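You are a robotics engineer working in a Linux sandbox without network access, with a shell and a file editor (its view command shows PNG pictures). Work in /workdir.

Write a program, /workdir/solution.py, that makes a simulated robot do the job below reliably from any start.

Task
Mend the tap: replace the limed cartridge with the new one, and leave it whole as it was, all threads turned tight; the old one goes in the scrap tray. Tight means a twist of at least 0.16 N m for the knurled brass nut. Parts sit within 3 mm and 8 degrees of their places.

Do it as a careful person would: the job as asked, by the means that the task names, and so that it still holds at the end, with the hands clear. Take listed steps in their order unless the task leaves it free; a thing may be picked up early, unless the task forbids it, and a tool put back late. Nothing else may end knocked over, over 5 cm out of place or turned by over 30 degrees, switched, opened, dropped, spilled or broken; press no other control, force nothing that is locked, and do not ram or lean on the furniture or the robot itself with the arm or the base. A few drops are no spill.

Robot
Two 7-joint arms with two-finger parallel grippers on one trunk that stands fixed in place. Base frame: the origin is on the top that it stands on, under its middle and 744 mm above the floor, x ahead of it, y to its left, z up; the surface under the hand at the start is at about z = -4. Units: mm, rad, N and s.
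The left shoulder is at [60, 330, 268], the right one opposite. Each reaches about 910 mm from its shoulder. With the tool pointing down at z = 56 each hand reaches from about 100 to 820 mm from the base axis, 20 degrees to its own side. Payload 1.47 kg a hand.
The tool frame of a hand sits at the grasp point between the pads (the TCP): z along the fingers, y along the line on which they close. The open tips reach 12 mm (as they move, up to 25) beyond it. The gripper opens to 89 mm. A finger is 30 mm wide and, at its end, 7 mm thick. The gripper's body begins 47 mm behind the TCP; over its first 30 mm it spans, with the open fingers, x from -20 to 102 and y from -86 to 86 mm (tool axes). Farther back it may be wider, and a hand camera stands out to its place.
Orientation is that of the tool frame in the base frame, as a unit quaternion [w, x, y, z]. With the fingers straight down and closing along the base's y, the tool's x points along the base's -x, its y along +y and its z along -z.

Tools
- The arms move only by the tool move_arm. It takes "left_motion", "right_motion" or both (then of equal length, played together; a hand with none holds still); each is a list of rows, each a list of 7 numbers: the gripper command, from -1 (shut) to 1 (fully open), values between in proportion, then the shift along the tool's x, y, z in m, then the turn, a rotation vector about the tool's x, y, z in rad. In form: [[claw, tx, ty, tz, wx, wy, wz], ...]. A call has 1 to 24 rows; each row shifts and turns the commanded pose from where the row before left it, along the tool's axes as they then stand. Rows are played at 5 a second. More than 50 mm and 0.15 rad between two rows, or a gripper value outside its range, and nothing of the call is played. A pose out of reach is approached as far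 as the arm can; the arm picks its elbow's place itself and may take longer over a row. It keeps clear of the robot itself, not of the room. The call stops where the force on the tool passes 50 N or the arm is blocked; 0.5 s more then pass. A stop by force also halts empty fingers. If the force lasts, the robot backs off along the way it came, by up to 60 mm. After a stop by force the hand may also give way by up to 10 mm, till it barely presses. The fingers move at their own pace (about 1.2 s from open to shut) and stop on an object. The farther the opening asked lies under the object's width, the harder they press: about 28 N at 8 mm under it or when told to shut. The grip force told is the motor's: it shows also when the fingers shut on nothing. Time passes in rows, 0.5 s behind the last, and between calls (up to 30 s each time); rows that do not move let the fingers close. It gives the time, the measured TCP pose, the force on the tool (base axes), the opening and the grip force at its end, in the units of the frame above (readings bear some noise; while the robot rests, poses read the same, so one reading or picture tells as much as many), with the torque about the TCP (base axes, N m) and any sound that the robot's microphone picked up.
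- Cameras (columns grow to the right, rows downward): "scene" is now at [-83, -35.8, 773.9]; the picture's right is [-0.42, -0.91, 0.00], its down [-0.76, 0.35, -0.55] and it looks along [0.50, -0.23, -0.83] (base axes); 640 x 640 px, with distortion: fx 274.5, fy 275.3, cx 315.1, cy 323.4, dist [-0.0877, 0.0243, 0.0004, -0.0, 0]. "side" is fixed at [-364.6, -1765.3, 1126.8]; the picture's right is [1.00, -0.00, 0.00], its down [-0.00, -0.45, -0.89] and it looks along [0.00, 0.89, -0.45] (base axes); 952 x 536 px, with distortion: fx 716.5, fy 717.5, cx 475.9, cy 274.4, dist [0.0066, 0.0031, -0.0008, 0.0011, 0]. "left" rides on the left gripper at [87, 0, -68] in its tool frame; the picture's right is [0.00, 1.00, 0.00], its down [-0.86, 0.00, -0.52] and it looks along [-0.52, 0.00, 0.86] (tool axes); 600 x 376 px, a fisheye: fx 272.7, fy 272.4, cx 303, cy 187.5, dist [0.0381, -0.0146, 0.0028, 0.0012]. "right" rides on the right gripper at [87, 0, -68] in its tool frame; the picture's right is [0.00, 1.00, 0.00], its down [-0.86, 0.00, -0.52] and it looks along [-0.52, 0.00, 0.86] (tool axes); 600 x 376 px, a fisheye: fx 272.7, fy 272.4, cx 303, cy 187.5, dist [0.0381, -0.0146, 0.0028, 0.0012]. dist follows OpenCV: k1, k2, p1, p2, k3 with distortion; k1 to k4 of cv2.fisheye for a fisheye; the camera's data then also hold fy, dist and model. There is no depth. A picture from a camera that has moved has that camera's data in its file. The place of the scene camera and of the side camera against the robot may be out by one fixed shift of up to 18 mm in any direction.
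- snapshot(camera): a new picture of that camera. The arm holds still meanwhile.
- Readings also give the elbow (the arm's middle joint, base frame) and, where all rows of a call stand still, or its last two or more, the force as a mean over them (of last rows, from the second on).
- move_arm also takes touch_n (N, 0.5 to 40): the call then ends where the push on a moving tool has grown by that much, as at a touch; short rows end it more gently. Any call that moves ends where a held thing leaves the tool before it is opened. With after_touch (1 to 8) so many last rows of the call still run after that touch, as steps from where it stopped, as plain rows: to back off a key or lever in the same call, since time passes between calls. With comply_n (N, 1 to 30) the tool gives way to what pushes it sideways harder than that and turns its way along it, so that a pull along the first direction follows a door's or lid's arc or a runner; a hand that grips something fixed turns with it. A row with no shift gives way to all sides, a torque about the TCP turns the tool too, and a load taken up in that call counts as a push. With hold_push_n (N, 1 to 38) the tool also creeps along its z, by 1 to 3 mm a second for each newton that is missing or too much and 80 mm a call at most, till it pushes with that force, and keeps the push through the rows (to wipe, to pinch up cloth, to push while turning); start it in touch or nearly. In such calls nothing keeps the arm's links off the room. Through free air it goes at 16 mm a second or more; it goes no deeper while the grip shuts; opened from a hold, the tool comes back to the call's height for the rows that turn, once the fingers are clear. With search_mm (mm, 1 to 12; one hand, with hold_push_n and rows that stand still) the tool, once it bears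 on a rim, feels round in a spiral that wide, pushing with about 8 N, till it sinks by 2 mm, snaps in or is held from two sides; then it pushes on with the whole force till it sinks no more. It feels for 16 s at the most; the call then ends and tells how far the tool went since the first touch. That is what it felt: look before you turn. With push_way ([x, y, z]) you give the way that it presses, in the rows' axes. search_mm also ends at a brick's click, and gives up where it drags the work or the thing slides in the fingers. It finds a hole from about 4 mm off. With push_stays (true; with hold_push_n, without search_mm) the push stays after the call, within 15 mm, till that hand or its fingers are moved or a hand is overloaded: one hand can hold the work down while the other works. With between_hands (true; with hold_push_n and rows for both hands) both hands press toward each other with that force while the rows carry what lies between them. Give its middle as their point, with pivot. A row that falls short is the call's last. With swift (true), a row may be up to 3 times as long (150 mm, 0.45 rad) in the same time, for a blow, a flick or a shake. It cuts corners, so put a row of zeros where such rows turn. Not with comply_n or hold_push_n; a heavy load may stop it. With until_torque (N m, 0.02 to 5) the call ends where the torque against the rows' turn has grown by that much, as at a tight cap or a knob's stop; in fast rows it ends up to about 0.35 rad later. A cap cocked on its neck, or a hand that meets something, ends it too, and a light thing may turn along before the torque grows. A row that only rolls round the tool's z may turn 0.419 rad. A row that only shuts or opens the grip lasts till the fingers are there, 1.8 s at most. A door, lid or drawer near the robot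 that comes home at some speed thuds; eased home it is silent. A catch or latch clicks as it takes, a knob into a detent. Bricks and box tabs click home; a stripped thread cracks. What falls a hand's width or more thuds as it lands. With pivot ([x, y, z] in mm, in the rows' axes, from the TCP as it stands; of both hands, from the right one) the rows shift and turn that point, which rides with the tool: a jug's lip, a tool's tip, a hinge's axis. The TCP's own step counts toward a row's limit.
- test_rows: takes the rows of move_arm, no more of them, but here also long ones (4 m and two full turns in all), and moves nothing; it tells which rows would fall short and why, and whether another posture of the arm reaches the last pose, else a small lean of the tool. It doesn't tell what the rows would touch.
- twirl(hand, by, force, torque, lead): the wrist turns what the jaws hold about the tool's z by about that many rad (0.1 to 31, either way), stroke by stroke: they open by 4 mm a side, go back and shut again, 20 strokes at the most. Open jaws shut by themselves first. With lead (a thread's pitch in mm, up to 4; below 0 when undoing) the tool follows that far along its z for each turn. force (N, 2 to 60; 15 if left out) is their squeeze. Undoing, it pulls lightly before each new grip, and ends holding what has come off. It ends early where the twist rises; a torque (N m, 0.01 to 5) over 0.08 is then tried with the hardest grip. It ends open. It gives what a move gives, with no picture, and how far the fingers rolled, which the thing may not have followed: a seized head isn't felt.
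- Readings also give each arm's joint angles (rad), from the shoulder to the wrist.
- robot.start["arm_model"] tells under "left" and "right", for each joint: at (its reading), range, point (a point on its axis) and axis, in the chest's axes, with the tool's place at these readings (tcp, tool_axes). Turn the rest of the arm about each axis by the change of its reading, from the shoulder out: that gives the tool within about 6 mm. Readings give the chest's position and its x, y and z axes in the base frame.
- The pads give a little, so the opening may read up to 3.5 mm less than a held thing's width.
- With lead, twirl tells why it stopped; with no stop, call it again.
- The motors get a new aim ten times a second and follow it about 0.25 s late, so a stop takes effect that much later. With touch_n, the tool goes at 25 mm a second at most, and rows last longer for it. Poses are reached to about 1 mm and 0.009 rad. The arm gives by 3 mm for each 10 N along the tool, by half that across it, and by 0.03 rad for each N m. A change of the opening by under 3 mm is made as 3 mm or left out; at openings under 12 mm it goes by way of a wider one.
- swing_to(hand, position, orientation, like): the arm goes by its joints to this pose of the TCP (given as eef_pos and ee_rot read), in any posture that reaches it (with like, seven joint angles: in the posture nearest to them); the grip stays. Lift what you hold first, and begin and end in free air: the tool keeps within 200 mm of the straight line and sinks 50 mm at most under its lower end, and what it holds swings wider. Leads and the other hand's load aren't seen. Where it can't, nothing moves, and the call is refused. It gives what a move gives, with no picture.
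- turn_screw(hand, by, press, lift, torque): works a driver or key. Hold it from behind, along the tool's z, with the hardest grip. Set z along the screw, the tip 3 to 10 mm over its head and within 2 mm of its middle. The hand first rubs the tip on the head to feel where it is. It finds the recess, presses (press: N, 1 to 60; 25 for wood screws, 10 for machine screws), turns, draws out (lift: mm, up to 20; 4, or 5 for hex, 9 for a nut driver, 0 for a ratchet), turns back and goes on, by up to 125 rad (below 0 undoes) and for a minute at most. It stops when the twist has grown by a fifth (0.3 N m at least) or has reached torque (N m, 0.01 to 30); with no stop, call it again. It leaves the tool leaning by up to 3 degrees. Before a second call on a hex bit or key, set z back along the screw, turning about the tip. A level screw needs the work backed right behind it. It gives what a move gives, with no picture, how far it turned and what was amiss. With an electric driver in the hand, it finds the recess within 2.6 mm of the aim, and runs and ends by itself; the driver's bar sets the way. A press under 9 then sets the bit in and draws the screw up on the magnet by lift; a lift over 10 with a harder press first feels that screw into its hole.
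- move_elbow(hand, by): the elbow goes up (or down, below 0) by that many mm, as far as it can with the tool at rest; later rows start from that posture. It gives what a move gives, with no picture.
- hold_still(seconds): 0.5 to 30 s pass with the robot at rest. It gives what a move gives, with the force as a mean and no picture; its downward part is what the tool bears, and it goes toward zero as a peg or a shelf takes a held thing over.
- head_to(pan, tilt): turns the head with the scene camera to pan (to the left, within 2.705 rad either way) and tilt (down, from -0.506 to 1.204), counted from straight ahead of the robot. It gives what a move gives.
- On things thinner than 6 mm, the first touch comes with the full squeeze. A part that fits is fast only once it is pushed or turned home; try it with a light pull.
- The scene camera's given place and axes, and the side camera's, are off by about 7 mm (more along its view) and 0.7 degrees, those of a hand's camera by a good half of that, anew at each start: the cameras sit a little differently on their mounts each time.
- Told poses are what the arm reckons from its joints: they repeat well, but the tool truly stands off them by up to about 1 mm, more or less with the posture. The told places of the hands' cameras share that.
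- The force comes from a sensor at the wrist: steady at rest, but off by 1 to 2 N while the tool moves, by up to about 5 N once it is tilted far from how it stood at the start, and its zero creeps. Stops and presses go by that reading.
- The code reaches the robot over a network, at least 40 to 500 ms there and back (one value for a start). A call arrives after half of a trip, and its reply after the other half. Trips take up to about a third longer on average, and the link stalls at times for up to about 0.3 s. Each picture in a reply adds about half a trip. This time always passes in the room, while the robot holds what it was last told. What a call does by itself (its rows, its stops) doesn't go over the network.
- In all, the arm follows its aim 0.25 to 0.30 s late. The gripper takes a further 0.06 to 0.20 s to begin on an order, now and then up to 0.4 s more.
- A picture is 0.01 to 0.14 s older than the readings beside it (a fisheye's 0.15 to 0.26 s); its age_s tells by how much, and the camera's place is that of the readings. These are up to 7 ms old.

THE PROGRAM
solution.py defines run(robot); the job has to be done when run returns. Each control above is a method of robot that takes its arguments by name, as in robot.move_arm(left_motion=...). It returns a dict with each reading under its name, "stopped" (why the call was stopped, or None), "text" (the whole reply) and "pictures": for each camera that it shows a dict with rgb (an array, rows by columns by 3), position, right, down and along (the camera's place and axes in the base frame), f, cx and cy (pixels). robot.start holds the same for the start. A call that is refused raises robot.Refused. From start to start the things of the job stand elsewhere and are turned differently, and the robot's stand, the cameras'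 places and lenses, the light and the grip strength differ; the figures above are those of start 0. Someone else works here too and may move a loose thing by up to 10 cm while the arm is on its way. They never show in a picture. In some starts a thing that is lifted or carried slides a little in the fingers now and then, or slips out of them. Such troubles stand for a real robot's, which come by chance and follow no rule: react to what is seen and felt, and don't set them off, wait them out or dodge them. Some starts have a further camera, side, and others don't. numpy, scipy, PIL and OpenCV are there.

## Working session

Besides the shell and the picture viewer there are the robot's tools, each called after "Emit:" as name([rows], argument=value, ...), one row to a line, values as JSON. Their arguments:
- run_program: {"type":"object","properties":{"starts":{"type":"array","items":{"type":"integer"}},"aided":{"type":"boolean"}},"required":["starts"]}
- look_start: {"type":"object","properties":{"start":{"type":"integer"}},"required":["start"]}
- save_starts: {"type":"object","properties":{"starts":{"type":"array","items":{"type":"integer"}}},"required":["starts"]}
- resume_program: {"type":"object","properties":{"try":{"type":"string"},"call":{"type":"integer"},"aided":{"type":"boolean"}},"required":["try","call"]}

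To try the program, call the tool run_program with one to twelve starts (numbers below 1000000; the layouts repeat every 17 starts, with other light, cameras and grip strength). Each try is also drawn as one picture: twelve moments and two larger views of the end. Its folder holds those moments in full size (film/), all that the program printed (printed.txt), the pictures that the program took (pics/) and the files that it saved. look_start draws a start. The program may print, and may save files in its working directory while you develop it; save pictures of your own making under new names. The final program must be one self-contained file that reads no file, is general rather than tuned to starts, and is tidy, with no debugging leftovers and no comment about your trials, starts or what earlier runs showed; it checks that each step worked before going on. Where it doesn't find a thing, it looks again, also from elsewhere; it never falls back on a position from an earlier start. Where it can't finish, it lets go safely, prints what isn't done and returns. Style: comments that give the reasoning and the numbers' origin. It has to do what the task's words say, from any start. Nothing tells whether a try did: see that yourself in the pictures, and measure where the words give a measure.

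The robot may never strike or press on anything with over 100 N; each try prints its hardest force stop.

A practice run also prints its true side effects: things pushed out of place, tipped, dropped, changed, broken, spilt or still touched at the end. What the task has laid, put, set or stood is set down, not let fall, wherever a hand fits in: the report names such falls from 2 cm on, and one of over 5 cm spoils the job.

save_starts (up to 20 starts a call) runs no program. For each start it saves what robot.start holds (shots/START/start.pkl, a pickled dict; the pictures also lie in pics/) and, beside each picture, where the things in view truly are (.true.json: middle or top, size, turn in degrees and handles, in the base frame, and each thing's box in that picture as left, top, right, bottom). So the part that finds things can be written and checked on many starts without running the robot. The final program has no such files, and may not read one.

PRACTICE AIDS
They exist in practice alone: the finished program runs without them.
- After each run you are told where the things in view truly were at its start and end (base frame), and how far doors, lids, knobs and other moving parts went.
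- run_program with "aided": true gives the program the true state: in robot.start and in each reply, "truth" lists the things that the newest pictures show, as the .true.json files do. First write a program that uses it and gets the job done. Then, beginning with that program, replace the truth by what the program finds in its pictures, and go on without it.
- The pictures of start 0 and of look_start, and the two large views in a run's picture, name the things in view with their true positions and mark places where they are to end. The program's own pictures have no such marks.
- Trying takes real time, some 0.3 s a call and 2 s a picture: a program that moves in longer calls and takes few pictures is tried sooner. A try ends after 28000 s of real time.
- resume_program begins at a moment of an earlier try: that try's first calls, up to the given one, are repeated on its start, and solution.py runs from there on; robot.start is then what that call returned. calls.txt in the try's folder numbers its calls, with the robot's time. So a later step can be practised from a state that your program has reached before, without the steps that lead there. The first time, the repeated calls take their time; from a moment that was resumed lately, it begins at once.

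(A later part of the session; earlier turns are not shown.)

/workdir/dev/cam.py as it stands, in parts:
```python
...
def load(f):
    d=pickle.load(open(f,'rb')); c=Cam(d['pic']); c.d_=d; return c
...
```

Emit:
run_program(starts=[0,1,3,5,7,8,9,12], aided=true)

```text
start 0: the program ran to its end; ended at 36 s after 28 calls; force stops 0; side effects: none; picture: runs/011_start0/film.png
truly, at the start (base frame, mm): new cartridge middle [382.0, -273.0, 47.0], turned 80.0 degrees; chrome tap cover middle [266.0, -102.0, 100.0], turned -76.0 degrees; black tap lever middle [237.0, -110.0, 140.0], turned -76.0 degrees; scrap tray top [258.0, -275.0, 12.0], turned -76.0 degrees; tap leaflet middle [528.0, -71.0, 129.0], turned -78.0 degrees; basin tap body middle [241.0, -108.0, 50.0], turned -76.0 degrees; tap work board middle [275.0, -100.0, 9.0], turned -76.0 degrees; red t-shirt middle [378.0, -714.0, 28.0], its own corners (two of the hem, then the upper outer ends) [[302.0, -738.0, -3.0], [370.0, -712.0, -3.0], [449.0, -797.0, -3.0], [305.0, -653.0, -3.0]], the middle of its top edge [464.0, -715.0, 1.0], 21% lying open; scrap tray middle [258.0, -275.0, 21.0], turned -76.0 degrees
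truly, at the end (base frame, mm): new cartridge middle [382.0, -273.0, 47.0], turned 80.0 degrees; chrome tap cover middle [266.0, -102.0, 100.0], turned -76.0 degrees; black tap lever middle [237.0, -110.0, 140.0], turned -76.0 degrees; scrap tray top [258.0, -275.0, 12.0], turned -76.0 degrees; basin tap body middle [241.0, -108.0, 50.0], turned -76.0 degrees; tap work board middle [275.0, -100.0, 9.0], turned -76.0 degrees; scrap tray middle [258.0, -275.0, 21.0], turned -76.0 degrees; tap leaflet middle [528.0, -71.0, 129.0], turned -78.0 degrees; steamer tank lid middle [142.0, 795.0, 211.0], turned to -0.0 degrees (shut 0.0, open 115.0); facial steamer middle [160.0, 800.0, 225.0], turned -76.0 degrees; water jug middle [-43.0, 666.0, 169.0], turned -56.0 degrees
truly, parts that move: steamer tank lid turns from 0 (shut) to 115 (open) degrees: -0 at the start, -0 to -0 on the way, -0 at the end
park t 2.9 p [330.0, -560.0, 379.8] err [ 0.   0.  -0.2] [0. 0. 5.] F [-0.3, 0.1, -0.1] M [-0.02, -0.04, 0.0] w 88.7 j [-1.  -0.4  0.2  2.   0.1  1.5  1.4] []
left t 6.8 p [265.8, -102.0, 307.6] err [-0.2  0.  -0.4] [ 1. -4. -5.] F [-0.1, 0.1, 0.3] M [-0.02, -0.02, 0.0] w 88.7 j [ 0.7 -0.   0.4  1.8 -0.   1.3 -1.6] []
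left t 8.1 p [266.2, -101.8, 187.9] err [ 0.2  0.2 -0.1] [ 3. -4. -7.] F [-0.1, 0.2, 0.4] M [-0.04, -0.02, 0.01] w 88.7 j [ 0.7  0.1  0.4  2.1 -0.   1.  -1.6] []
left t 10.4 p [265.5, -101.7, 237.9] err [-0.5  0.3 -0.1] [-0. -3.  3.] F [0.0, 0.0, -0.1] M [-0.01, 0.0, 0.0] w 88.7 j [ 0.7  0.   0.4  2.  -0.   1.1 -0.5] []
left t 13.2 p [266.0, -101.9, 238.1] err [0.  0.1 0.1] [-2. -3.  2.] F [-0.2, 0.2, 0.1] M [-0.02, -0.01, 0.01] w 88.7 j [ 0.7 -0.1  0.5  2.2 -0.1  0.9  0.7] []
left t 15.5 p [266.0, -102.2, 188.4] err [ 0.  -0.2  0.4] [-0.  2.  2.] F [0.0, 0.0, 0.2] M [0.0, -0.01, 0.0] w 88.7 j [ 0.6  0.1  0.5  2.1 -0.   1.   1.5] []
park t 22.1 p [330.8, 560.0, 379.4] err [ 0.8  0.  -0.6] [-1. -2. -6.] F [-0.2, 0.0, -0.1] M [-0.02, -0.03, 0.0] w 88.7 j [-0.  -0.5 -0.5  2.  -0.2  1.6  1.7] []
right t 27.2 p [266.8, -101.7, 307.7] err [ 0.8  0.3 -0.3] [-1. -2.  1.] F [-0.2, 0.1, 0.1] M [-0.01, -0.03, 0.01] w 88.7 j [-0.3 -0.9  0.7  2.3  0.6  1.6  1. ] []
right t 28.6 p [266.4, -102.2, 188.0] err [ 0.4 -0.2  0. ] [-3. -1. -0.] F [-0.3, 0.0, -0.2] M [-0.01, -0.03, 0.0] w 88.7 j [-0.3 -0.9  0.9  2.6  0.7  1.3  1. ] []
right t 30.9 p [266.4, -101.9, 237.5] err [ 0.4  0.1 -0.5] [-1. -4. -2.] F [-0.2, 0.1, 0.0] M [-0.03, -0.03, 0.0] w 88.7 j [-0.  -0.8  0.7  2.5  0.5  1.3  0. ] []
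right t 33.6 p [266.4, -101.9, 237.0] err [ 0.4  0.1 -1. ] [ 3. -3.  2.] F [-0.5, 0.5, 0.4] M [-0.08, -0.08, -0.03] w 88.7 j [ 0.3 -0.8  0.3  2.7  0.5  1.1 -1. ] []
right t 36.1 p [266.0, -102.0, 187.3] err [ 0.   0.  -0.7] [-1. -2. -0.] F [-0.6, 0.3, -0.3] M [-0.05, -0.07, 0.01] w 88.7 j [ 0.5 -0.6  0.3  2.6  0.2  1.  -1.7] []

start 1: the program ran to its end; ended at 37 s after 28 calls; force stops 0; side effects: none; picture: runs/011_start1/film.png
truly, at the start (base frame, mm): new cartridge middle [391.0, -274.0, 48.0], turned -57.0 degrees; chrome tap cover middle [249.0, -154.0, 101.0], turned -80.0 degrees; black tap lever middle [220.0, -159.0, 141.0], turned -80.0 degrees; scrap tray top [283.0, -296.0, 12.0], turned -89.0 degrees; basin tap body middle [225.0, -158.0, 50.0], turned -80.0 degrees; tap leaflet middle [542.0, -179.0, 129.0], turned -74.0 degrees; tap work board middle [259.0, -152.0, 9.0], turned -80.0 degrees; scrap tray middle [283.0, -296.0, 21.0], turned -89.0 degrees
truly, at the end (base frame, mm): new cartridge middle [391.0, -274.0, 48.0], turned -57.0 degrees; chrome tap cover middle [249.0, -154.0, 101.0], turned -80.0 degrees; black tap lever middle [220.0, -159.0, 141.0], turned -80.0 degrees; scrap tray top [283.0, -296.0, 12.0], turned -89.0 degrees; basin tap body middle [225.0, -158.0, 50.0], turned -80.0 degrees; tap work board middle [259.0, -152.0, 9.0], turned -80.0 degrees; scrap tray middle [283.0, -296.0, 21.0], turned -89.0 degrees; facial steamer plug middle [392.0, 737.0, 211.0], turned -80.0 degrees; tap leaflet middle [542.0, -179.0, 129.0], turned -74.0 degrees; facial steamer middle [204.0, 753.0, 225.0], turned -80.0 degrees; facial steamer cord middle [331.0, 723.0, 116.0]; water jug middle [-8.0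, 632.0, 169.0], turned -60.0 degrees
park t 3.0 p [329.9, -559.7, 379.8] err [-0.1  0.3 -0.2] [4. 0. 2.] F [0.3, 0.1, -0.2] M [-0.02, 0.05, 0.0] w 88.8 j [-0.8 -0.4  0.1  2.   0.   1.5  1.5] []
left t 6.6 p [248.7, -153.7, 308.2] err [-0.3  0.3 -0.8] [ 4.  3. -1.] F [0.0, 0.0, 0.2] M [-0.01, 0.0, 0.0] w 88.8 j [ 0.9  0.2  0.3  1.6 -0.   1.4 -1.6] []
left t 8.1 p [248.3, -154.1, 188.3] err [-0.7 -0.1 -0.7] [ 2.  2. -4.] F [-0.2, 0.1, 0.0] M [-0.03, -0.04, 0.0] w 88.8 j [ 0.9  0.2  0.3  1.9 -0.1  1.  -1.5] []
left t 10.7 p [248.9, -154.1, 238.6] err [-0.1 -0.1 -0.4] [-2. -1.  6.] F [0.0, -0.1, 0.0] M [0.02, 0.0, -0.01] w 88.8 j [ 1.   0.2  0.3  1.8 -0.   1.2 -0.5] []
left t 13.6 p [248.5, -154.1, 238.3] err [-0.5 -0.1 -0.7] [-0.  0. -1.] F [0.2, 0.1, 0.0] M [-0.01, 0.03, 0.01] w 88.8 j [ 1.   0.   0.3  2.1 -0.2  0.9  0.8] []
left t 16.1 p [248.6, -154.2, 188.4] err [-0.4 -0.2 -0.6] [ 3. -4. -0.] F [0.0, 0.1, 0.2] M [-0.01, 0.0, 0.01] w 88.8 j [ 1.   0.2  0.2  1.9 -0.1  1.   1.5] []
park t 22.4 p [330.3, 558.7, 379.6] err [ 0.3 -1.3 -0.4] [-4.  0.  1.] F [0.0, 0.1, -0.1] M [-0.02, -0.01, 0.0] w 88.8 j [ 0.4 -0.6 -0.7  2.  -0.4  1.6  1.9] ['the left forearm leant on something, up to 25 N']
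right t 27.4 p [248.9, -153.8, 308.8] err [-0.1  0.2 -0.2] [ 3. -3.  1.] F [-0.2, 0.1, -0.2] M [-0.02, -0.03, 0.01] w 88.8 j [-0.2 -1.   0.6  2.4  0.5  1.6  1. ] []
right t 28.9 p [249.3, -153.9, 189.3] err [0.3 0.1 0.3] [ 2. -1.  1.] F [-0.1, -0.2, -0.4] M [0.02, -0.01, 0.01] w 88.8 j [-0.1 -1.   0.8  2.7  0.6  1.3  1. ] []
right t 31.5 p [248.9, -153.7, 238.2] err [-0.1  0.3 -0.8] [-0.  2.  3.] F [-0.1, 0.4, 0.1] M [-0.06, -0.01, 0.01] w 88.8 j [ 0.1 -0.9  0.5  2.6  0.4  1.4  0.1] []
right t 34.4 p [249.0, -153.9, 238.8] err [ 0.   0.1 -0.2] [-0.  0.  5.] F [0.2, 0.0, 0.1] M [-0.01, 0.04, 0.0] w 88.8 j [ 0.5 -1.   0.1  2.8  0.3  1.2 -0.9] []
right t 37.1 p [248.7, -154.3, 189.0] err [-0.3 -0.3  0. ] [1. 2. 1.] F [-0.2, 0.3, -0.3] M [-0.04, -0.03, 0.01] w 88.8 j [ 0.7 -0.7  0.1  2.8  0.1  1.1 -1.6] []

start 3: the program ran to its end; ended at 46 s after 28 calls; force stops 0; side effects: none; picture: runs/011_start3/film.png
truly, at the start (base frame, mm): new cartridge middle [410.0, 58.0, 47.0], turned 126.0 degrees; chrome tap cover middle [403.0, 175.0, 100.0], turned -145.0 degrees; black tap lever middle [386.0, 199.0, 140.0], turned -145.0 degrees; scrap tray top [239.0, 122.0, 12.0], turned -145.0 degrees; basin tap body middle [389.0, 196.0, 50.0], turned -145.0 degrees; tap leaflet middle [603.0, -20.0, 128.0], turned -142.0 degrees; tap work board middle [409.0, 167.0, 9.0], turned -145.0 degrees; scrap tray middle [239.0, 122.0, 20.0], turned -145.0 degrees
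truly, at the end (base frame, mm): new cartridge middle [410.0, 58.0, 47.0], turned 126.0 degrees; chrome tap cover middle [403.0, 175.0, 100.0], turned -145.0 degrees; black tap lever middle [386.0, 199.0, 140.0], turned -145.0 degrees; scrap tray top [239.0, 122.0, 12.0], turned -145.0 degrees; basin tap body middle [389.0, 196.0, 50.0], turned -145.0 degrees; tap work board middle [409.0, 167.0, 9.0], turned -145.0 degrees; scrap tray middle [239.0, 122.0, 20.0], turned -145.0 degrees; tap leaflet middle [603.0, -20.0, 128.0], turned -142.0 degrees
park t 5.9 p [330.4, -559.0, 380.0] err [0.4 1.  0. ] [ 3. -3.  0.] F [-0.1, 0.0, 0.2] M [0.0, -0.02, 0.0] w 88.8 j [-0.1 -0.5 -0.5  2.  -0.2  1.6 -1.3] []
left t 11.8 p [402.2, 174.3, 307.2] err [-0.8 -0.7 -0.8] [ 2.  1. -3.] F [-0.1, -0.2, -0.1] M [0.03, -0.02, 0.0] w 88.8 j [-0.4 -0.5  0.7  2.2  0.3  1.4  1.3] []
left t 13.5 p [402.2, 174.7, 188.0] err [-0.8 -0.3  0. ] [ 2.  1. -1.] F [0.0, 0.0, 0.0] M [-0.02, -0.01, 0.0] w 88.8 j [-0.4 -0.4  0.8  2.4  0.3  1.   1.4] []
left t 16.2 p [402.4, 175.2, 237.4] err [-0.6  0.2 -0.6] [-2. -4. -2.] F [0.2, -0.1, -0.2] M [0.01, 0.03, 0.01] w 88.8 j [-0.2 -0.4  0.5  2.3  0.2  1.1  0.3] []
left t 19.3 p [402.9, 175.1, 237.5] err [-0.1  0.1 -0.5] [-2.  3. -4.] F [-0.4, 0.1, 0.0] M [-0.03, -0.05, 0.02] w 88.8 j [ 0.1 -0.5  0.2  2.5  0.3  0.9 -0.9] []
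left t 22.0 p [402.9, 175.3, 186.6] err [-0.1  0.3 -1.4] [-2. -1. -6.] F [-0.2, 0.0, -0.3] M [0.0, -0.05, 0.01] w 88.8 j [ 0.2 -0.3  0.2  2.4  0.1  1.  -1.6] []
park t 27.7 p [330.3, 559.5, 379.6] err [ 0.3 -0.5 -0.4] [-2.  1. -5.] F [0.3, -0.1, 0.1] M [0.01, 0.04, 0.01] w 88.8 j [-0.3 -0.4 -0.3  2.  -0.1  1.6 -1.4] []
right t 35.3 p [402.3, 175.4, 307.3] err [-0.7  0.4 -0.7] [2. 1. 2.] F [0.1, 0.1, -0.4] M [0.01, 0.01, 0.01] w 88.8 j [ 0.7  0.5  0.4  1.1 -0.2  1.5 -1.5] []
right t 37.0 p [402.5, 175.3, 187.7] err [-0.5  0.3 -0.3] [ 0.  0. -0.] F [-0.4, 0.2, 0.3] M [-0.02, -0.05, 0.0] w 88.8 j [ 0.7  0.5  0.4  1.5 -0.2  1.2 -1.5] []
right t 39.7 p [402.4, 175.6, 237.5] err [-0.6  0.6 -0.5] [ 3. -3.  0.] F [0.1, 0.1, 0.4] M [-0.01, 0.01, -0.01] w 88.8 j [ 0.8  0.5  0.2  1.4 -0.1  1.3 -0.4] []
right t 42.8 p [403.2, 175.2, 236.3] err [ 0.2  0.2 -1.7] [ 1. -3. -3.] F [-0.1, -0.2, 0.2] M [0.02, 0.0, 0.02] w 88.8 j [ 1.   0.3  0.1  1.7 -0.2  1.   0.8] []
right t 45.5 p [402.5, 174.8, 186.5] err [-0.5 -0.2 -1.5] [ 2. -1. -0.] F [-0.1, 0.2, 0.3] M [-0.04, -0.03, 0.0] w 88.8 j [ 1.   0.5 -0.   1.5  0.   1.2  1.5] []

start 5: the program ran to its end; ended at 47 s after 28 calls; force stops 0; side effects: none; picture: runs/011_start5/film.png
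truly, at the start (base frame, mm): new cartridge middle [402.0, -18.0, 49.0], turned -74.0 degrees; chrome tap cover middle [249.0, -1.0, 102.0], turned -58.0 degrees; black tap lever middle [224.0, -16.0, 142.0], turned -58.0 degrees; scrap tray top [294.0, -167.0, 14.0], turned -58.0 degrees; tap leaflet middle [515.0, 124.0, 130.0], turned -61.0 degrees; scrap tray middle [294.0, -167.0, 22.0], turned -58.0 degrees; basin tap body middle [228.0, -14.0, 52.0], turned -58.0 degrees; tap work board middle [258.0, 5.0, 11.0], turned -58.0 degrees
truly, at the end (base frame, mm): new cartridge middle [402.0, -18.0, 49.0], turned -74.0 degrees; chrome tap cover middle [249.0, -1.0, 102.0], turned -58.0 degrees; black tap lever middle [224.0, -16.0, 142.0], turned -58.0 degrees; scrap tray top [294.0, -167.0, 14.0], turned -58.0 degrees; basin tap body middle [228.0, -14.0, 52.0], turned -58.0 degrees; tap work board middle [258.0, 5.0, 11.0], turned -58.0 degrees; scrap tray middle [294.0, -167.0, 22.0], turned -58.0 degrees; tap leaflet middle [515.0, 124.0, 130.0], turned -61.0 degrees
park t 5.2 p [329.5, -560.1, 380.5] err [-0.5 -0.1  0.5] [6. 2. 2.] F [0.1, 0.1, -0.2] M [-0.02, 0.01, 0.0] w 88.9 j [ 0.2 -0.6 -0.7  2.  -0.3  1.6 -1.2] []
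left t 9.4 p [248.8, -0.7, 310.0] err [-0.2  0.3  0. ] [0. 0. 1.] F [-0.2, -0.1, -0.1] M [0.03, -0.03, 0.01] w 88.9 j [ 0.9 -0.3  0.1  2.1  0.   1.3 -1.6] []
left t 11.3 p [248.8, -0.9, 190.0] err [-0.2  0.1  0. ] [-0.  2.  1.] F [0.2, 0.1, 0.0] M [-0.02, 0.04, 0.0] w 88.9 j [ 0.9 -0.3  0.1  2.4  0.   1.  -1.6] []
left t 14.2 p [248.4, -0.3, 239.4] err [-0.6  0.7 -0.6] [-3. -3.  1.] F [-0.2, 0.0, -0.2] M [0.0, -0.03, -0.01] w 88.9 j [ 0.8 -0.3  0.3  2.3  0.1  1.1 -0.6] []
left t 17.5 p [249.3, -0.6, 239.4] err [ 0.3  0.4 -0.6] [-5. -2.  0.] F [0.0, -0.1, -0.1] M [0.03, -0.01, 0.01] w 88.9 j [ 0.6 -0.5  0.5  2.5  0.1  0.9  0.5] []
left t 20.4 p [248.8, -1.5, 189.6] err [-0.2 -0.5 -0.4] [ 4. -1. -0.] F [-0.1, 0.1, 0.0] M [0.0, -0.02, -0.01] w 88.9 j [ 0.4 -0.3  0.6  2.4  0.2  1.   1.3] []
park t 27.3 p [330.0, 559.5, 379.1] err [ 0.  -0.5 -0.9] [ 0.  4. -2.] F [0.0, -0.6, -0.1] M [0.09, -0.01, -0.01] w 88.9 j [-0.3 -0.4 -0.3  2.  -0.1  1.6  1.5] []
right t 35.1 p [247.7, -0.7, 311.0] err [-1.3  0.3  1. ] [0. 0. 5.] F [0.3, 0.0, 0.1] M [0.01, 0.03, -0.01] w 88.9 j [ 0.9 -0.3  0.1  2.1  0.   1.3 -1.6] []
right t 37.0 p [247.5, -1.2, 190.4] err [-1.5 -0.2  0.4] [-1.  2.  5.] F [0.0, 0.0, 0.1] M [-0.01, 0.0, 0.0] w 88.9 j [ 0.9 -0.3  0.1  2.4  0.   1.  -1.6] []
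right t 39.8 p [248.2, -1.3, 240.5] err [-0.8 -0.3  0.5] [ 3. -3. -1.] F [0.3, -0.2, -0.1] M [0.02, 0.04, 0.0] w 88.9 j [ 0.8 -0.3  0.3  2.3  0.1  1.1 -0.6] []
right t 43.1 p [248.4, -1.2, 240.2] err [-0.6 -0.2  0.2] [-2.  1. -1.] F [0.3, 0.0, -0.1] M [0.02, 0.04, 0.01] w 88.9 j [ 0.6 -0.5  0.5  2.5  0.1  0.9  0.5] []
right t 46.0 p [247.4, -1.2, 189.9] err [-1.6 -0.2 -0.1] [-4.  1.  3.] F [0.3, -0.2, 0.1] M [0.02, 0.03, 0.0] w 88.9 j [ 0.4 -0.3  0.6  2.4  0.2  1.   1.3] []

start 7: the program ran to its end; ended at 42 s after 28 calls; force stops 0; side effects: none; picture: runs/011_start7/film.png
truly, at the start (base frame, mm): new cartridge middle [627.0, 165.0, 46.0], turned 12.0 degrees; chrome tap cover middle [532.0, 24.0, 99.0], turned 3.0 degrees; black tap lever middle [534.0, -5.0, 139.0], turned 3.0 degrees; scrap tray top [699.0, -18.0, 11.0], turned 3.0 degrees; basin tap body middle [533.0, -1.0, 49.0], turned 3.0 degrees; tap leaflet middle [594.0, 323.0, 128.0], turned 5.0 degrees; tap work board middle [532.0, 34.0, 8.0], turned 3.0 degrees; scrap tray middle [699.0, -18.0, 19.0], turned 3.0 degrees
truly, at the end (base frame, mm): new cartridge middle [627.0, 165.0, 46.0], turned 12.0 degrees; chrome tap cover middle [532.0, 24.0, 99.0], turned 3.0 degrees; black tap lever middle [534.0, -5.0, 139.0], turned 3.0 degrees; scrap tray top [699.0, -18.0, 11.0], turned 3.0 degrees; basin tap body middle [533.0, -1.0, 49.0], turned 3.0 degrees; tap work board middle [532.0, 34.0, 8.0], turned 3.0 degrees; scrap tray middle [699.0, -18.0, 19.0], turned 3.0 degrees; tap leaflet middle [594.0, 323.0, 128.0], turned 5.0 degrees
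park t 5.2 p [329.6, -559.9, 379.7] err [-0.4  0.1 -0.3] [ 5. -7. -2.] F [0.0, 0.0, -0.2] M [0.0, -0.01, 0.0] w 88.8 j [ 0.6 -0.7 -0.8  2.  -0.5  1.7 -1. ] []
left t 9.4 p [531.6, 23.1, 307.4] err [-0.4 -0.9  0.4] [ 2.  1. -3.] F [0.1, 0.0, 0.6] M [0.02, 0.0, 0.0] w 88.8 j [ 0.8  0.3 -0.3  1.4  0.1  1.4 -1.7] []
left t 11.1 p [531.7, 24.1, 187.1] err [-0.3  0.1  0.1] [ 1.  3. -2.] F [-0.5, -0.2, 0.4] M [0.03, -0.08, 0.0] w 88.8 j [ 0.8  0.4 -0.3  1.7  0.1  1.1 -1.7] []
left t 13.7 p [531.4, 24.2, 236.4] err [-0.6  0.2 -0.6] [-4.  0.  0.] F [0.0, 0.2, -0.3] M [-0.03, 0.01, -0.01] w 88.8 j [ 0.9  0.3 -0.4  1.6  0.1  1.2 -0.6] []
left t 16.8 p [531.3, 23.9, 236.3] err [-0.7 -0.1 -0.7] [ 1. -1.  1.] F [-0.5, 0.0, -0.1] M [0.01, -0.08, 0.01] w 88.8 j [ 1.2  0.2 -0.6  1.9 -0.   0.9  0.7] []
left t 19.4 p [532.3, 23.3, 186.7] err [ 0.3 -0.7 -0.3] [ 1. -2.  6.] F [-0.1, 0.4, -0.1] M [-0.05, -0.02, 0.01] w 88.8 j [ 1.2  0.4 -0.7  1.7  0.3  1.1  1.3] []
park t 26.0 p [330.7, 558.6, 379.1] err [ 0.7 -1.4 -0.9] [ 3. -2.  0.] F [0.3, -0.2, 0.2] M [0.02, 0.05, 0.0] w 88.8 j [ 0.6 -0.8 -0.8  2.  -0.6  1.7  1.9] []
right t 32.0 p [531.6, 23.8, 309.0] err [-0.4 -0.2  2. ] [ 2. -1. -4.] F [-0.5, -0.1, 0.1] M [0.01, -0.08, 0.0] w 88.8 j [ 1.1  0.5 -0.6  1.3  0.2  1.5 -1.7] []
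right t 33.8 p [532.6, 24.1, 189.1] err [0.6 0.1 2.1] [-1. -2. -7.] F [0.0, -0.2, 0.6] M [0.03, 0.0, -0.01] w 88.8 j [ 1.1  0.5 -0.6  1.6  0.3  1.2 -1.8] []
right t 36.4 p [531.9, 24.3, 238.7] err [-0.1  0.3  1.7] [ 2. -3. -5.] F [-0.3, 0.0, 0.4] M [0.02, -0.05, -0.01] w 88.8 j [ 1.2  0.5 -0.8  1.5  0.4  1.3 -0.7] []
right t 39.5 p [532.4, 24.4, 238.4] err [0.4 0.4 1.4] [4. 1. 1.] F [-0.5, 0.1, 0.2] M [0.0, -0.05, -0.01] w 88.8 j [ 1.6  0.5 -1.1  1.8  0.4  1.   0.4] []
right t 42.1 p [532.1, 24.3, 187.5] err [0.1 0.3 0.5] [-3.  3. -4.] F [0.1, -0.4, 0.2] M [0.06, 0.01, 0.01] w 88.8 j [ 1.4  0.7 -1.1  1.5  0.6  1.3  1.1] []

start 8: the program ran to its end; ended at 43 s after 28 calls; force stops 0; side effects: none; picture: runs/011_start8/film.png
truly, at the start (base frame, mm): new cartridge middle [390.0, -303.0, 47.0], turned -137.0 degrees; chrome tap cover middle [268.0, -191.0, 100.0], turned -91.0 degrees; black tap lever middle [239.0, -191.0, 140.0], turned -91.0 degrees; scrap tray top [216.0, -355.0, 12.0], turned -91.0 degrees; scrap tray middle [216.0, -355.0, 20.0], turned -91.0 degrees; basin tap body middle [244.0, -191.0, 50.0], turned -91.0 degrees; tap leaflet middle [572.0, -84.0, 128.0], turned -92.0 degrees; tap work board middle [278.0, -191.0, 9.0], turned -91.0 degrees
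truly, at the end (base frame, mm): new cartridge middle [390.0, -303.0, 47.0], turned -137.0 degrees; chrome tap cover middle [268.0, -191.0, 100.0], turned -91.0 degrees; black tap lever middle [239.0, -191.0, 140.0], turned -91.0 degrees; scrap tray top [216.0, -355.0, 12.0], turned -91.0 degrees; basin tap body middle [244.0, -191.0, 50.0], turned -91.0 degrees; tap work board middle [278.0, -191.0, 9.0], turned -91.0 degrees; scrap tray middle [216.0, -355.0, 20.0], turned -91.0 degrees; facial steamer middle [403.0, 707.0, 225.0], turned -91.0 degrees; water jug middle [172.0, 630.0, 168.0], turned -71.0 degrees; tap leaflet middle [572.0, -84.0, 128.0], turned -92.0 degrees; facial steamer cord middle [522.0, 652.0, 115.0]; hair roller middle [361.0, 909.0, 172.0], turned 89.0 degrees; heated roller set lid middle [391.0, 967.0, 202.0], turned to -0.0 degrees (shut 0.0, open 100.0)
truly, parts that move: heated roller set lid turns from 0 (shut) to 100 (open) degrees: -0 at the start, -0 to -0 on the way, -0 at the end
park t 3.2 p [329.9, -560.1, 379.9] err [-0.1 -0.1 -0.1] [ 3. -1.  2.] F [-0.2, 0.2, 0.0] M [-0.02, -0.03, 0.0] w 89.0 j [-0.8 -0.4  0.1  2.   0.   1.5  1.5] []
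left t 7.4 p [267.9, -190.7, 308.4] err [-0.1  0.3  0.4] [ 2.  0. -1.] F [-0.5, -0.1, 0.0] M [0.01, -0.07, 0.0] w 89.0 j [ 1.   0.3  0.2  1.4 -0.1  1.4 -1.6] []
left t 9.3 p [268.1, -191.2, 187.3] err [ 0.1 -0.2 -0.7] [ 4.  1. -1.] F [0.0, -0.4, 0.3] M [0.06, 0.01, 0.0] w 89.0 j [ 1.   0.3  0.2  1.7 -0.1  1.1 -1.5] []
left t 12.2 p [268.2, -191.1, 237.0] err [ 0.2 -0.1 -1. ] [ 3. -3.  1.] F [-0.2, 0.0, -0.2] M [0.0, -0.02, 0.0] w 89.0 j [ 1.1  0.3  0.1  1.6 -0.   1.2 -0.5] []
left t 15.4 p [268.3, -191.3, 237.3] err [ 0.3 -0.3 -0.7] [ 1.  0. -0.] F [0.1, -0.3, -0.3] M [0.04, 0.01, 0.01] w 89.0 j [ 1.3  0.2 -0.   1.9 -0.2  0.9  0.8] []
left t 18.4 p [267.7, -191.3, 187.7] err [-0.3 -0.3 -0.3] [ 4. -1.  2.] F [-0.2, -0.3, 0.0] M [0.04, -0.04, 0.01] w 89.0 j [ 1.3  0.3 -0.1  1.7  0.   1.1  1.5] []
park t 26.3 p [330.5, 559.4, 380.5] err [ 0.5 -0.6  0.5] [-1. -2. -1.] F [-0.3, 0.0, 0.1] M [0.0, -0.04, 0.0] w 89.0 j [ 0.6 -0.8 -0.8  2.  -0.5  1.7  2. ] []
right t 31.6 p [267.6, -190.7, 308.3] err [-0.4  0.3  0.3] [-2.  5. -1.] F [0.2, 0.4, 0.1] M [-0.06, 0.03, 0.0] w 89.0 j [-0.3 -1.   0.5  2.4  0.4  1.6  1.1] []
right t 33.4 p [267.9, -190.9, 187.7] err [-0.1  0.1 -0.3] [-3.  6. -1.] F [-0.3, -0.1, -0.2] M [0.01, -0.04, 0.02] w 89.0 j [-0.2 -1.   0.7  2.8  0.6  1.3  1.1] []
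right t 36.3 p [267.5, -191.1, 237.9] err [-0.5 -0.1 -0.1] [ 2.  2. -1.] F [0.6, 0.2, -0.3] M [-0.02, 0.1, 0.0] w 89.0 j [ 0.1 -0.9  0.4  2.7  0.3  1.3  0.2] []
right t 39.6 p [267.6, -191.0, 237.8] err [-0.4  0.  -0.2] [ 3. -1.  6.] F [0.2, -0.4, -0.1] M [0.06, 0.03, 0.01] w 89.0 j [ 0.4 -1.   0.   2.8  0.2  1.2 -0.8] []
right t 42.5 p [268.1, -191.1, 187.5] err [ 0.1 -0.1 -0.5] [1. 2. 1.] F [0.2, 0.4, -0.1] M [-0.06, 0.03, 0.0] w 89.0 j [ 0.6 -0.8 -0.   2.8 -0.   1.1 -1.5] []

start 9: the program ran to its end; ended at 45 s after 28 calls; force stops 0; side effects: none; picture: runs/011_start9/film.png
truly, at the start (base frame, mm): new cartridge middle [425.0, 31.0, 43.0], turned -111.0 degrees; chrome tap cover middle [425.0, 193.0, 96.0], turned -147.0 degrees; black tap lever middle [409.0, 217.0, 136.0], turned -147.0 degrees; scrap tray top [288.0, 171.0, 8.0], turned 114.0 degrees; tap leaflet middle [534.0, -89.0, 124.0], turned -149.0 degrees; basin tap body middle [411.0, 213.0, 46.0], turned -147.0 degrees; tap work board middle [430.0, 184.0, 5.0], turned -147.0 degrees; scrap tray middle [288.0, 171.0, 16.0], turned 114.0 degrees
truly, at the end (base frame, mm): new cartridge middle [425.0, 31.0, 43.0], turned -111.0 degrees; chrome tap cover middle [425.0, 193.0, 96.0], turned -147.0 degrees; black tap lever middle [409.0, 217.0, 136.0], turned -147.0 degrees; scrap tray top [288.0, 171.0, 8.0], turned 114.0 degrees; basin tap body middle [411.0, 213.0, 46.0], turned -147.0 degrees; tap work board middle [430.0, 184.0, 5.0], turned -147.0 degrees; scrap tray middle [288.0, 171.0, 16.0], turned 114.0 degrees; tap leaflet middle [534.0, -89.0, 124.0], turned -149.0 degrees
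park t 5.7 p [331.7, -559.0, 380.4] err [1.7 1.  0.4] [2. 1. 2.] F [0.0, -0.4, 0.2] M [0.06, 0.0, -0.01] w 88.7 j [-0.1 -0.5 -0.5  2.  -0.2  1.6 -1.3] []
left t 11.4 p [425.4, 193.5, 303.6] err [ 0.4  0.5 -0.4] [-2.  3.  2.] F [0.0, 0.1, 0.3] M [-0.02, -0.01, 0.0] w 88.7 j [-0.3 -0.4  0.5  2.1  0.2  1.3  1.4] []
left t 12.9 p [425.1, 192.9, 183.8] err [ 0.1 -0.1 -0.2] [-5.  4.  2.] F [0.3, 0.0, -0.3] M [-0.01, 0.03, 0.01] w 88.7 j [-0.3 -0.3  0.6  2.4  0.2  1.   1.5] []
left t 15.4 p [424.5, 193.2, 233.7] err [-0.5  0.2 -0.3] [ 0. -4. -3.] F [0.1, -0.1, 0.1] M [-0.01, 0.0, 0.01] w 88.7 j [-0.1 -0.3  0.4  2.3  0.1  1.1  0.4] []
left t 18.4 p [424.8, 192.7, 232.9] err [-0.2 -0.3 -1.1] [-0.  2.  2.] F [-0.1, 0.2, 0.1] M [-0.05, -0.03, 0.01] w 88.7 j [ 0.1 -0.4  0.2  2.5  0.3  0.9 -0.9] []
left t 20.9 p [424.9, 192.8, 182.9] err [-0.1 -0.2 -1.1] [ 2.  1. -1.] F [-0.2, -0.1, -0.1] M [0.01, -0.02, 0.01] w 88.7 j [ 0.2 -0.2  0.1  2.4  0.   1.  -1.5] []
park t 25.7 p [329.3, 561.3, 379.3] err [-0.7  1.3 -0.7] [-4.  2. -0.] F [0.0, -0.1, 0.5] M [0.01, -0.01, -0.01] w 88.7 j [-0.2 -0.4 -0.4  2.  -0.1  1.6 -1.4] []
right t 33.6 p [423.8, 193.3, 303.8] err [-1.2  0.3 -0.2] [1. 4. 6.] F [0.1, -0.6, 0.5] M [0.08, 0.01, -0.01] w 88.7 j [ 0.9  0.7  0.   0.9 -0.   1.6 -1.6] []
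right t 35.9 p [424.3, 194.3, 183.7] err [-0.7  1.3 -0.3] [1. 4. 6.] F [0.1, -0.4, 0.3] M [0.07, 0.01, -0.01] w 88.7 j [ 0.9  0.6  0.   1.3 -0.   1.2 -1.6] []
right t 39.2 p [424.0, 193.5, 232.8] err [-1.   0.5 -1.2] [-4. -1.  6.] F [0.0, -0.2, 0.2] M [0.03, 0.0, -0.01] w 88.7 j [ 1.   0.6 -0.1  1.2  0.1  1.4 -0.5] []
right t 42.1 p [424.9, 192.7, 232.8] err [-0.1 -0.3 -1.2] [ 2. -2. -3.] F [-0.8, -0.9, -0.2] M [0.13, -0.09, 0.01] w 88.7 j [ 1.3  0.4 -0.4  1.5  0.   1.   0.6] []
right t 44.6 p [424.1, 193.8, 183.3] err [-0.9  0.8 -0.7] [-2.  1. -2.] F [0.0, -0.3, 0.1] M [0.04, -0.01, -0.01] w 88.7 j [ 1.3  0.7 -0.5  1.3  0.3  1.3  1.3] []

start 12: the program ran to its end; ended at 44 s after 28 calls; force stops 0; side effects: none; picture: runs/011_start12/film.png
truly, at the start (base frame, mm): new cartridge middle [431.0, -216.0, 48.0], turned 82.0 degrees; chrome tap cover middle [303.0, -128.0, 101.0], turned -98.0 degrees; black tap lever middle [274.0, -124.0, 141.0], turned -98.0 degrees; scrap tray top [230.0, -285.0, 13.0], turned -98.0 degrees; basin tap body middle [278.0, -125.0, 51.0], turned -98.0 degrees; tap leaflet middle [581.0, -181.0, 129.0], turned -95.0 degrees; tap work board middle [313.0, -130.0, 10.0], turned -98.0 degrees; scrap tray middle [230.0, -285.0, 21.0], turned -98.0 degrees
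truly, at the end (base frame, mm): new cartridge middle [431.0, -216.0, 48.0], turned 82.0 degrees; chrome tap cover middle [303.0, -128.0, 101.0], turned -98.0 degrees; black tap lever middle [274.0, -124.0, 141.0], turned -98.0 degrees; scrap tray top [230.0, -285.0, 13.0], turned -98.0 degrees; basin tap body middle [278.0, -125.0, 51.0], turned -98.0 degrees; tap work board middle [313.0, -130.0, 10.0], turned -98.0 degrees; scrap tray middle [230.0, -285.0, 21.0], turned -98.0 degrees; water jug middle [311.0, 699.0, 169.0], turned -78.0 degrees; tap leaflet middle [581.0, -181.0, 129.0], turned -95.0 degrees; facial steamer middle [550.0, 745.0, 226.0], turned -98.0 degrees; facial steamer plug middle [723.0, 670.0, 212.0], turned -98.0 degrees; facial steamer cord middle [661.0, 676.0, 116.0]
truly, parts that move: steamer tank lid turns from 0 (shut) to 115 (open) degrees: -0 at the start, -0 to -0 on the way, -0 at the end; steamer switch turns from 0 (shut) to 16 (open) degrees: -0 at the start, -0 to -0 on the way, -0 at the end
park t 3.3 p [329.6, -561.0, 380.1] err [-0.4 -1.   0.1] [ 7. -1. -2.] F [-0.2, 0.2, 0.1] M [-0.03, -0.03, -0.01] w 88.8 j [-0.9 -0.4  0.1  2.   0.1  1.6  1.4] []
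left t 7.4 p [303.1, -127.9, 309.6] err [0.1 0.1 0.6] [ 0.  0. -3.] F [0.3, -0.1, 0.0] M [0.02, 0.04, 0.01] w 88.8 j [ 0.8  0.1  0.3  1.6 -0.   1.4 -1.6] []
left t 9.5 p [303.6, -128.5, 189.9] err [ 0.6 -0.5  0.9] [-2. -0. -3.] F [0.3, 0.0, 0.4] M [0.02, 0.06, 0.0] w 88.8 j [ 0.8  0.2  0.3  1.9 -0.1  1.  -1.6] []
left t 12.6 p [303.6, -127.8, 239.0] err [0.6 0.2 0. ] [-1. -1. -2.] F [0.0, 0.0, 0.1] M [0.01, 0.0, 0.0] w 88.8 j [ 0.9  0.2  0.2  1.8 -0.   1.2 -0.5] []
left t 16.1 p [302.6, -128.7, 238.5] err [-0.4 -0.7 -0.5] [-1. -2.  0.] F [0.0, -0.2, -0.1] M [0.02, 0.0, 0.01] w 88.8 j [ 0.9  0.   0.2  2.1 -0.2  0.9  0.8] []
left t 19.0 p [303.0, -128.3, 188.8] err [ 0.  -0.3 -0.2] [ 1. -4. -2.] F [0.1, 0.0, 0.1] M [0.0, 0.01, 0.01] w 88.8 j [ 0.9  0.2  0.2  1.9 -0.   1.   1.5] []
park t 26.1 p [330.0, 560.1, 379.5] err [ 0.   0.1 -0.5] [-4.  0. -2.] F [0.0, -0.3, -0.1] M [0.05, 0.0, 0.0] w 88.8 j [ 0.3 -0.6 -0.7  2.  -0.4  1.6  1.9] []
right t 31.6 p [303.6, -127.7, 309.0] err [0.6 0.3 0. ] [-1. -2. -2.] F [0.2, 0.0, 0.0] M [0.01, 0.04, -0.01] w 88.8 j [-0.3 -0.8  0.7  2.3  0.5  1.5  1.1] []
right t 33.5 p [303.4, -128.3, 189.5] err [ 0.4 -0.3  0.5] [-1. -2. -2.] F [0.3, -0.2, 0.1] M [0.03, 0.03, 0.0] w 88.8 j [-0.3 -0.8  0.9  2.6  0.6  1.2  1.1] []
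right t 36.6 p [303.2, -128.0, 238.6] err [ 0.2  0.  -0.4] [ 0. -4. -1.] F [0.0, 0.0, 0.1] M [0.0, 0.0, -0.01] w 88.8 j [-0.  -0.7  0.6  2.5  0.4  1.2  0.1] []
right t 40.0 p [303.1, -128.4, 238.4] err [ 0.1 -0.4 -0.6] [-2. -1.  3.] F [0.1, 0.4, 0.7] M [-0.07, 0.02, -0.01] w 88.8 j [ 0.3 -0.7  0.2  2.7  0.4  1.  -1. ] []
right t 43.0 p [303.3, -128.0, 188.5] err [ 0.3  0.  -0.5] [ 2. -1. -2.] F [0.0, -0.4, 0.4] M [0.04, 0.0, -0.01] w 88.8 j [ 0.5 -0.5  0.2  2.6  0.1  1.  -1.6] []
```

```bash
cd /workdir; ls runs; python3 -c "
import pickle,glob
print(pickle.load(open(sorted(glob.glob('runs/*/left0.pkl'))[0],'rb'))['text'])"
```

```text
002_start0
003_start0
004_start0
005_start0
006_start0
007_start0
008_start0
009_start0
010_start0
011_start0
011_start1
011_start12
011_start3
011_start5
011_start7
011_start8
011_start9
taken
```

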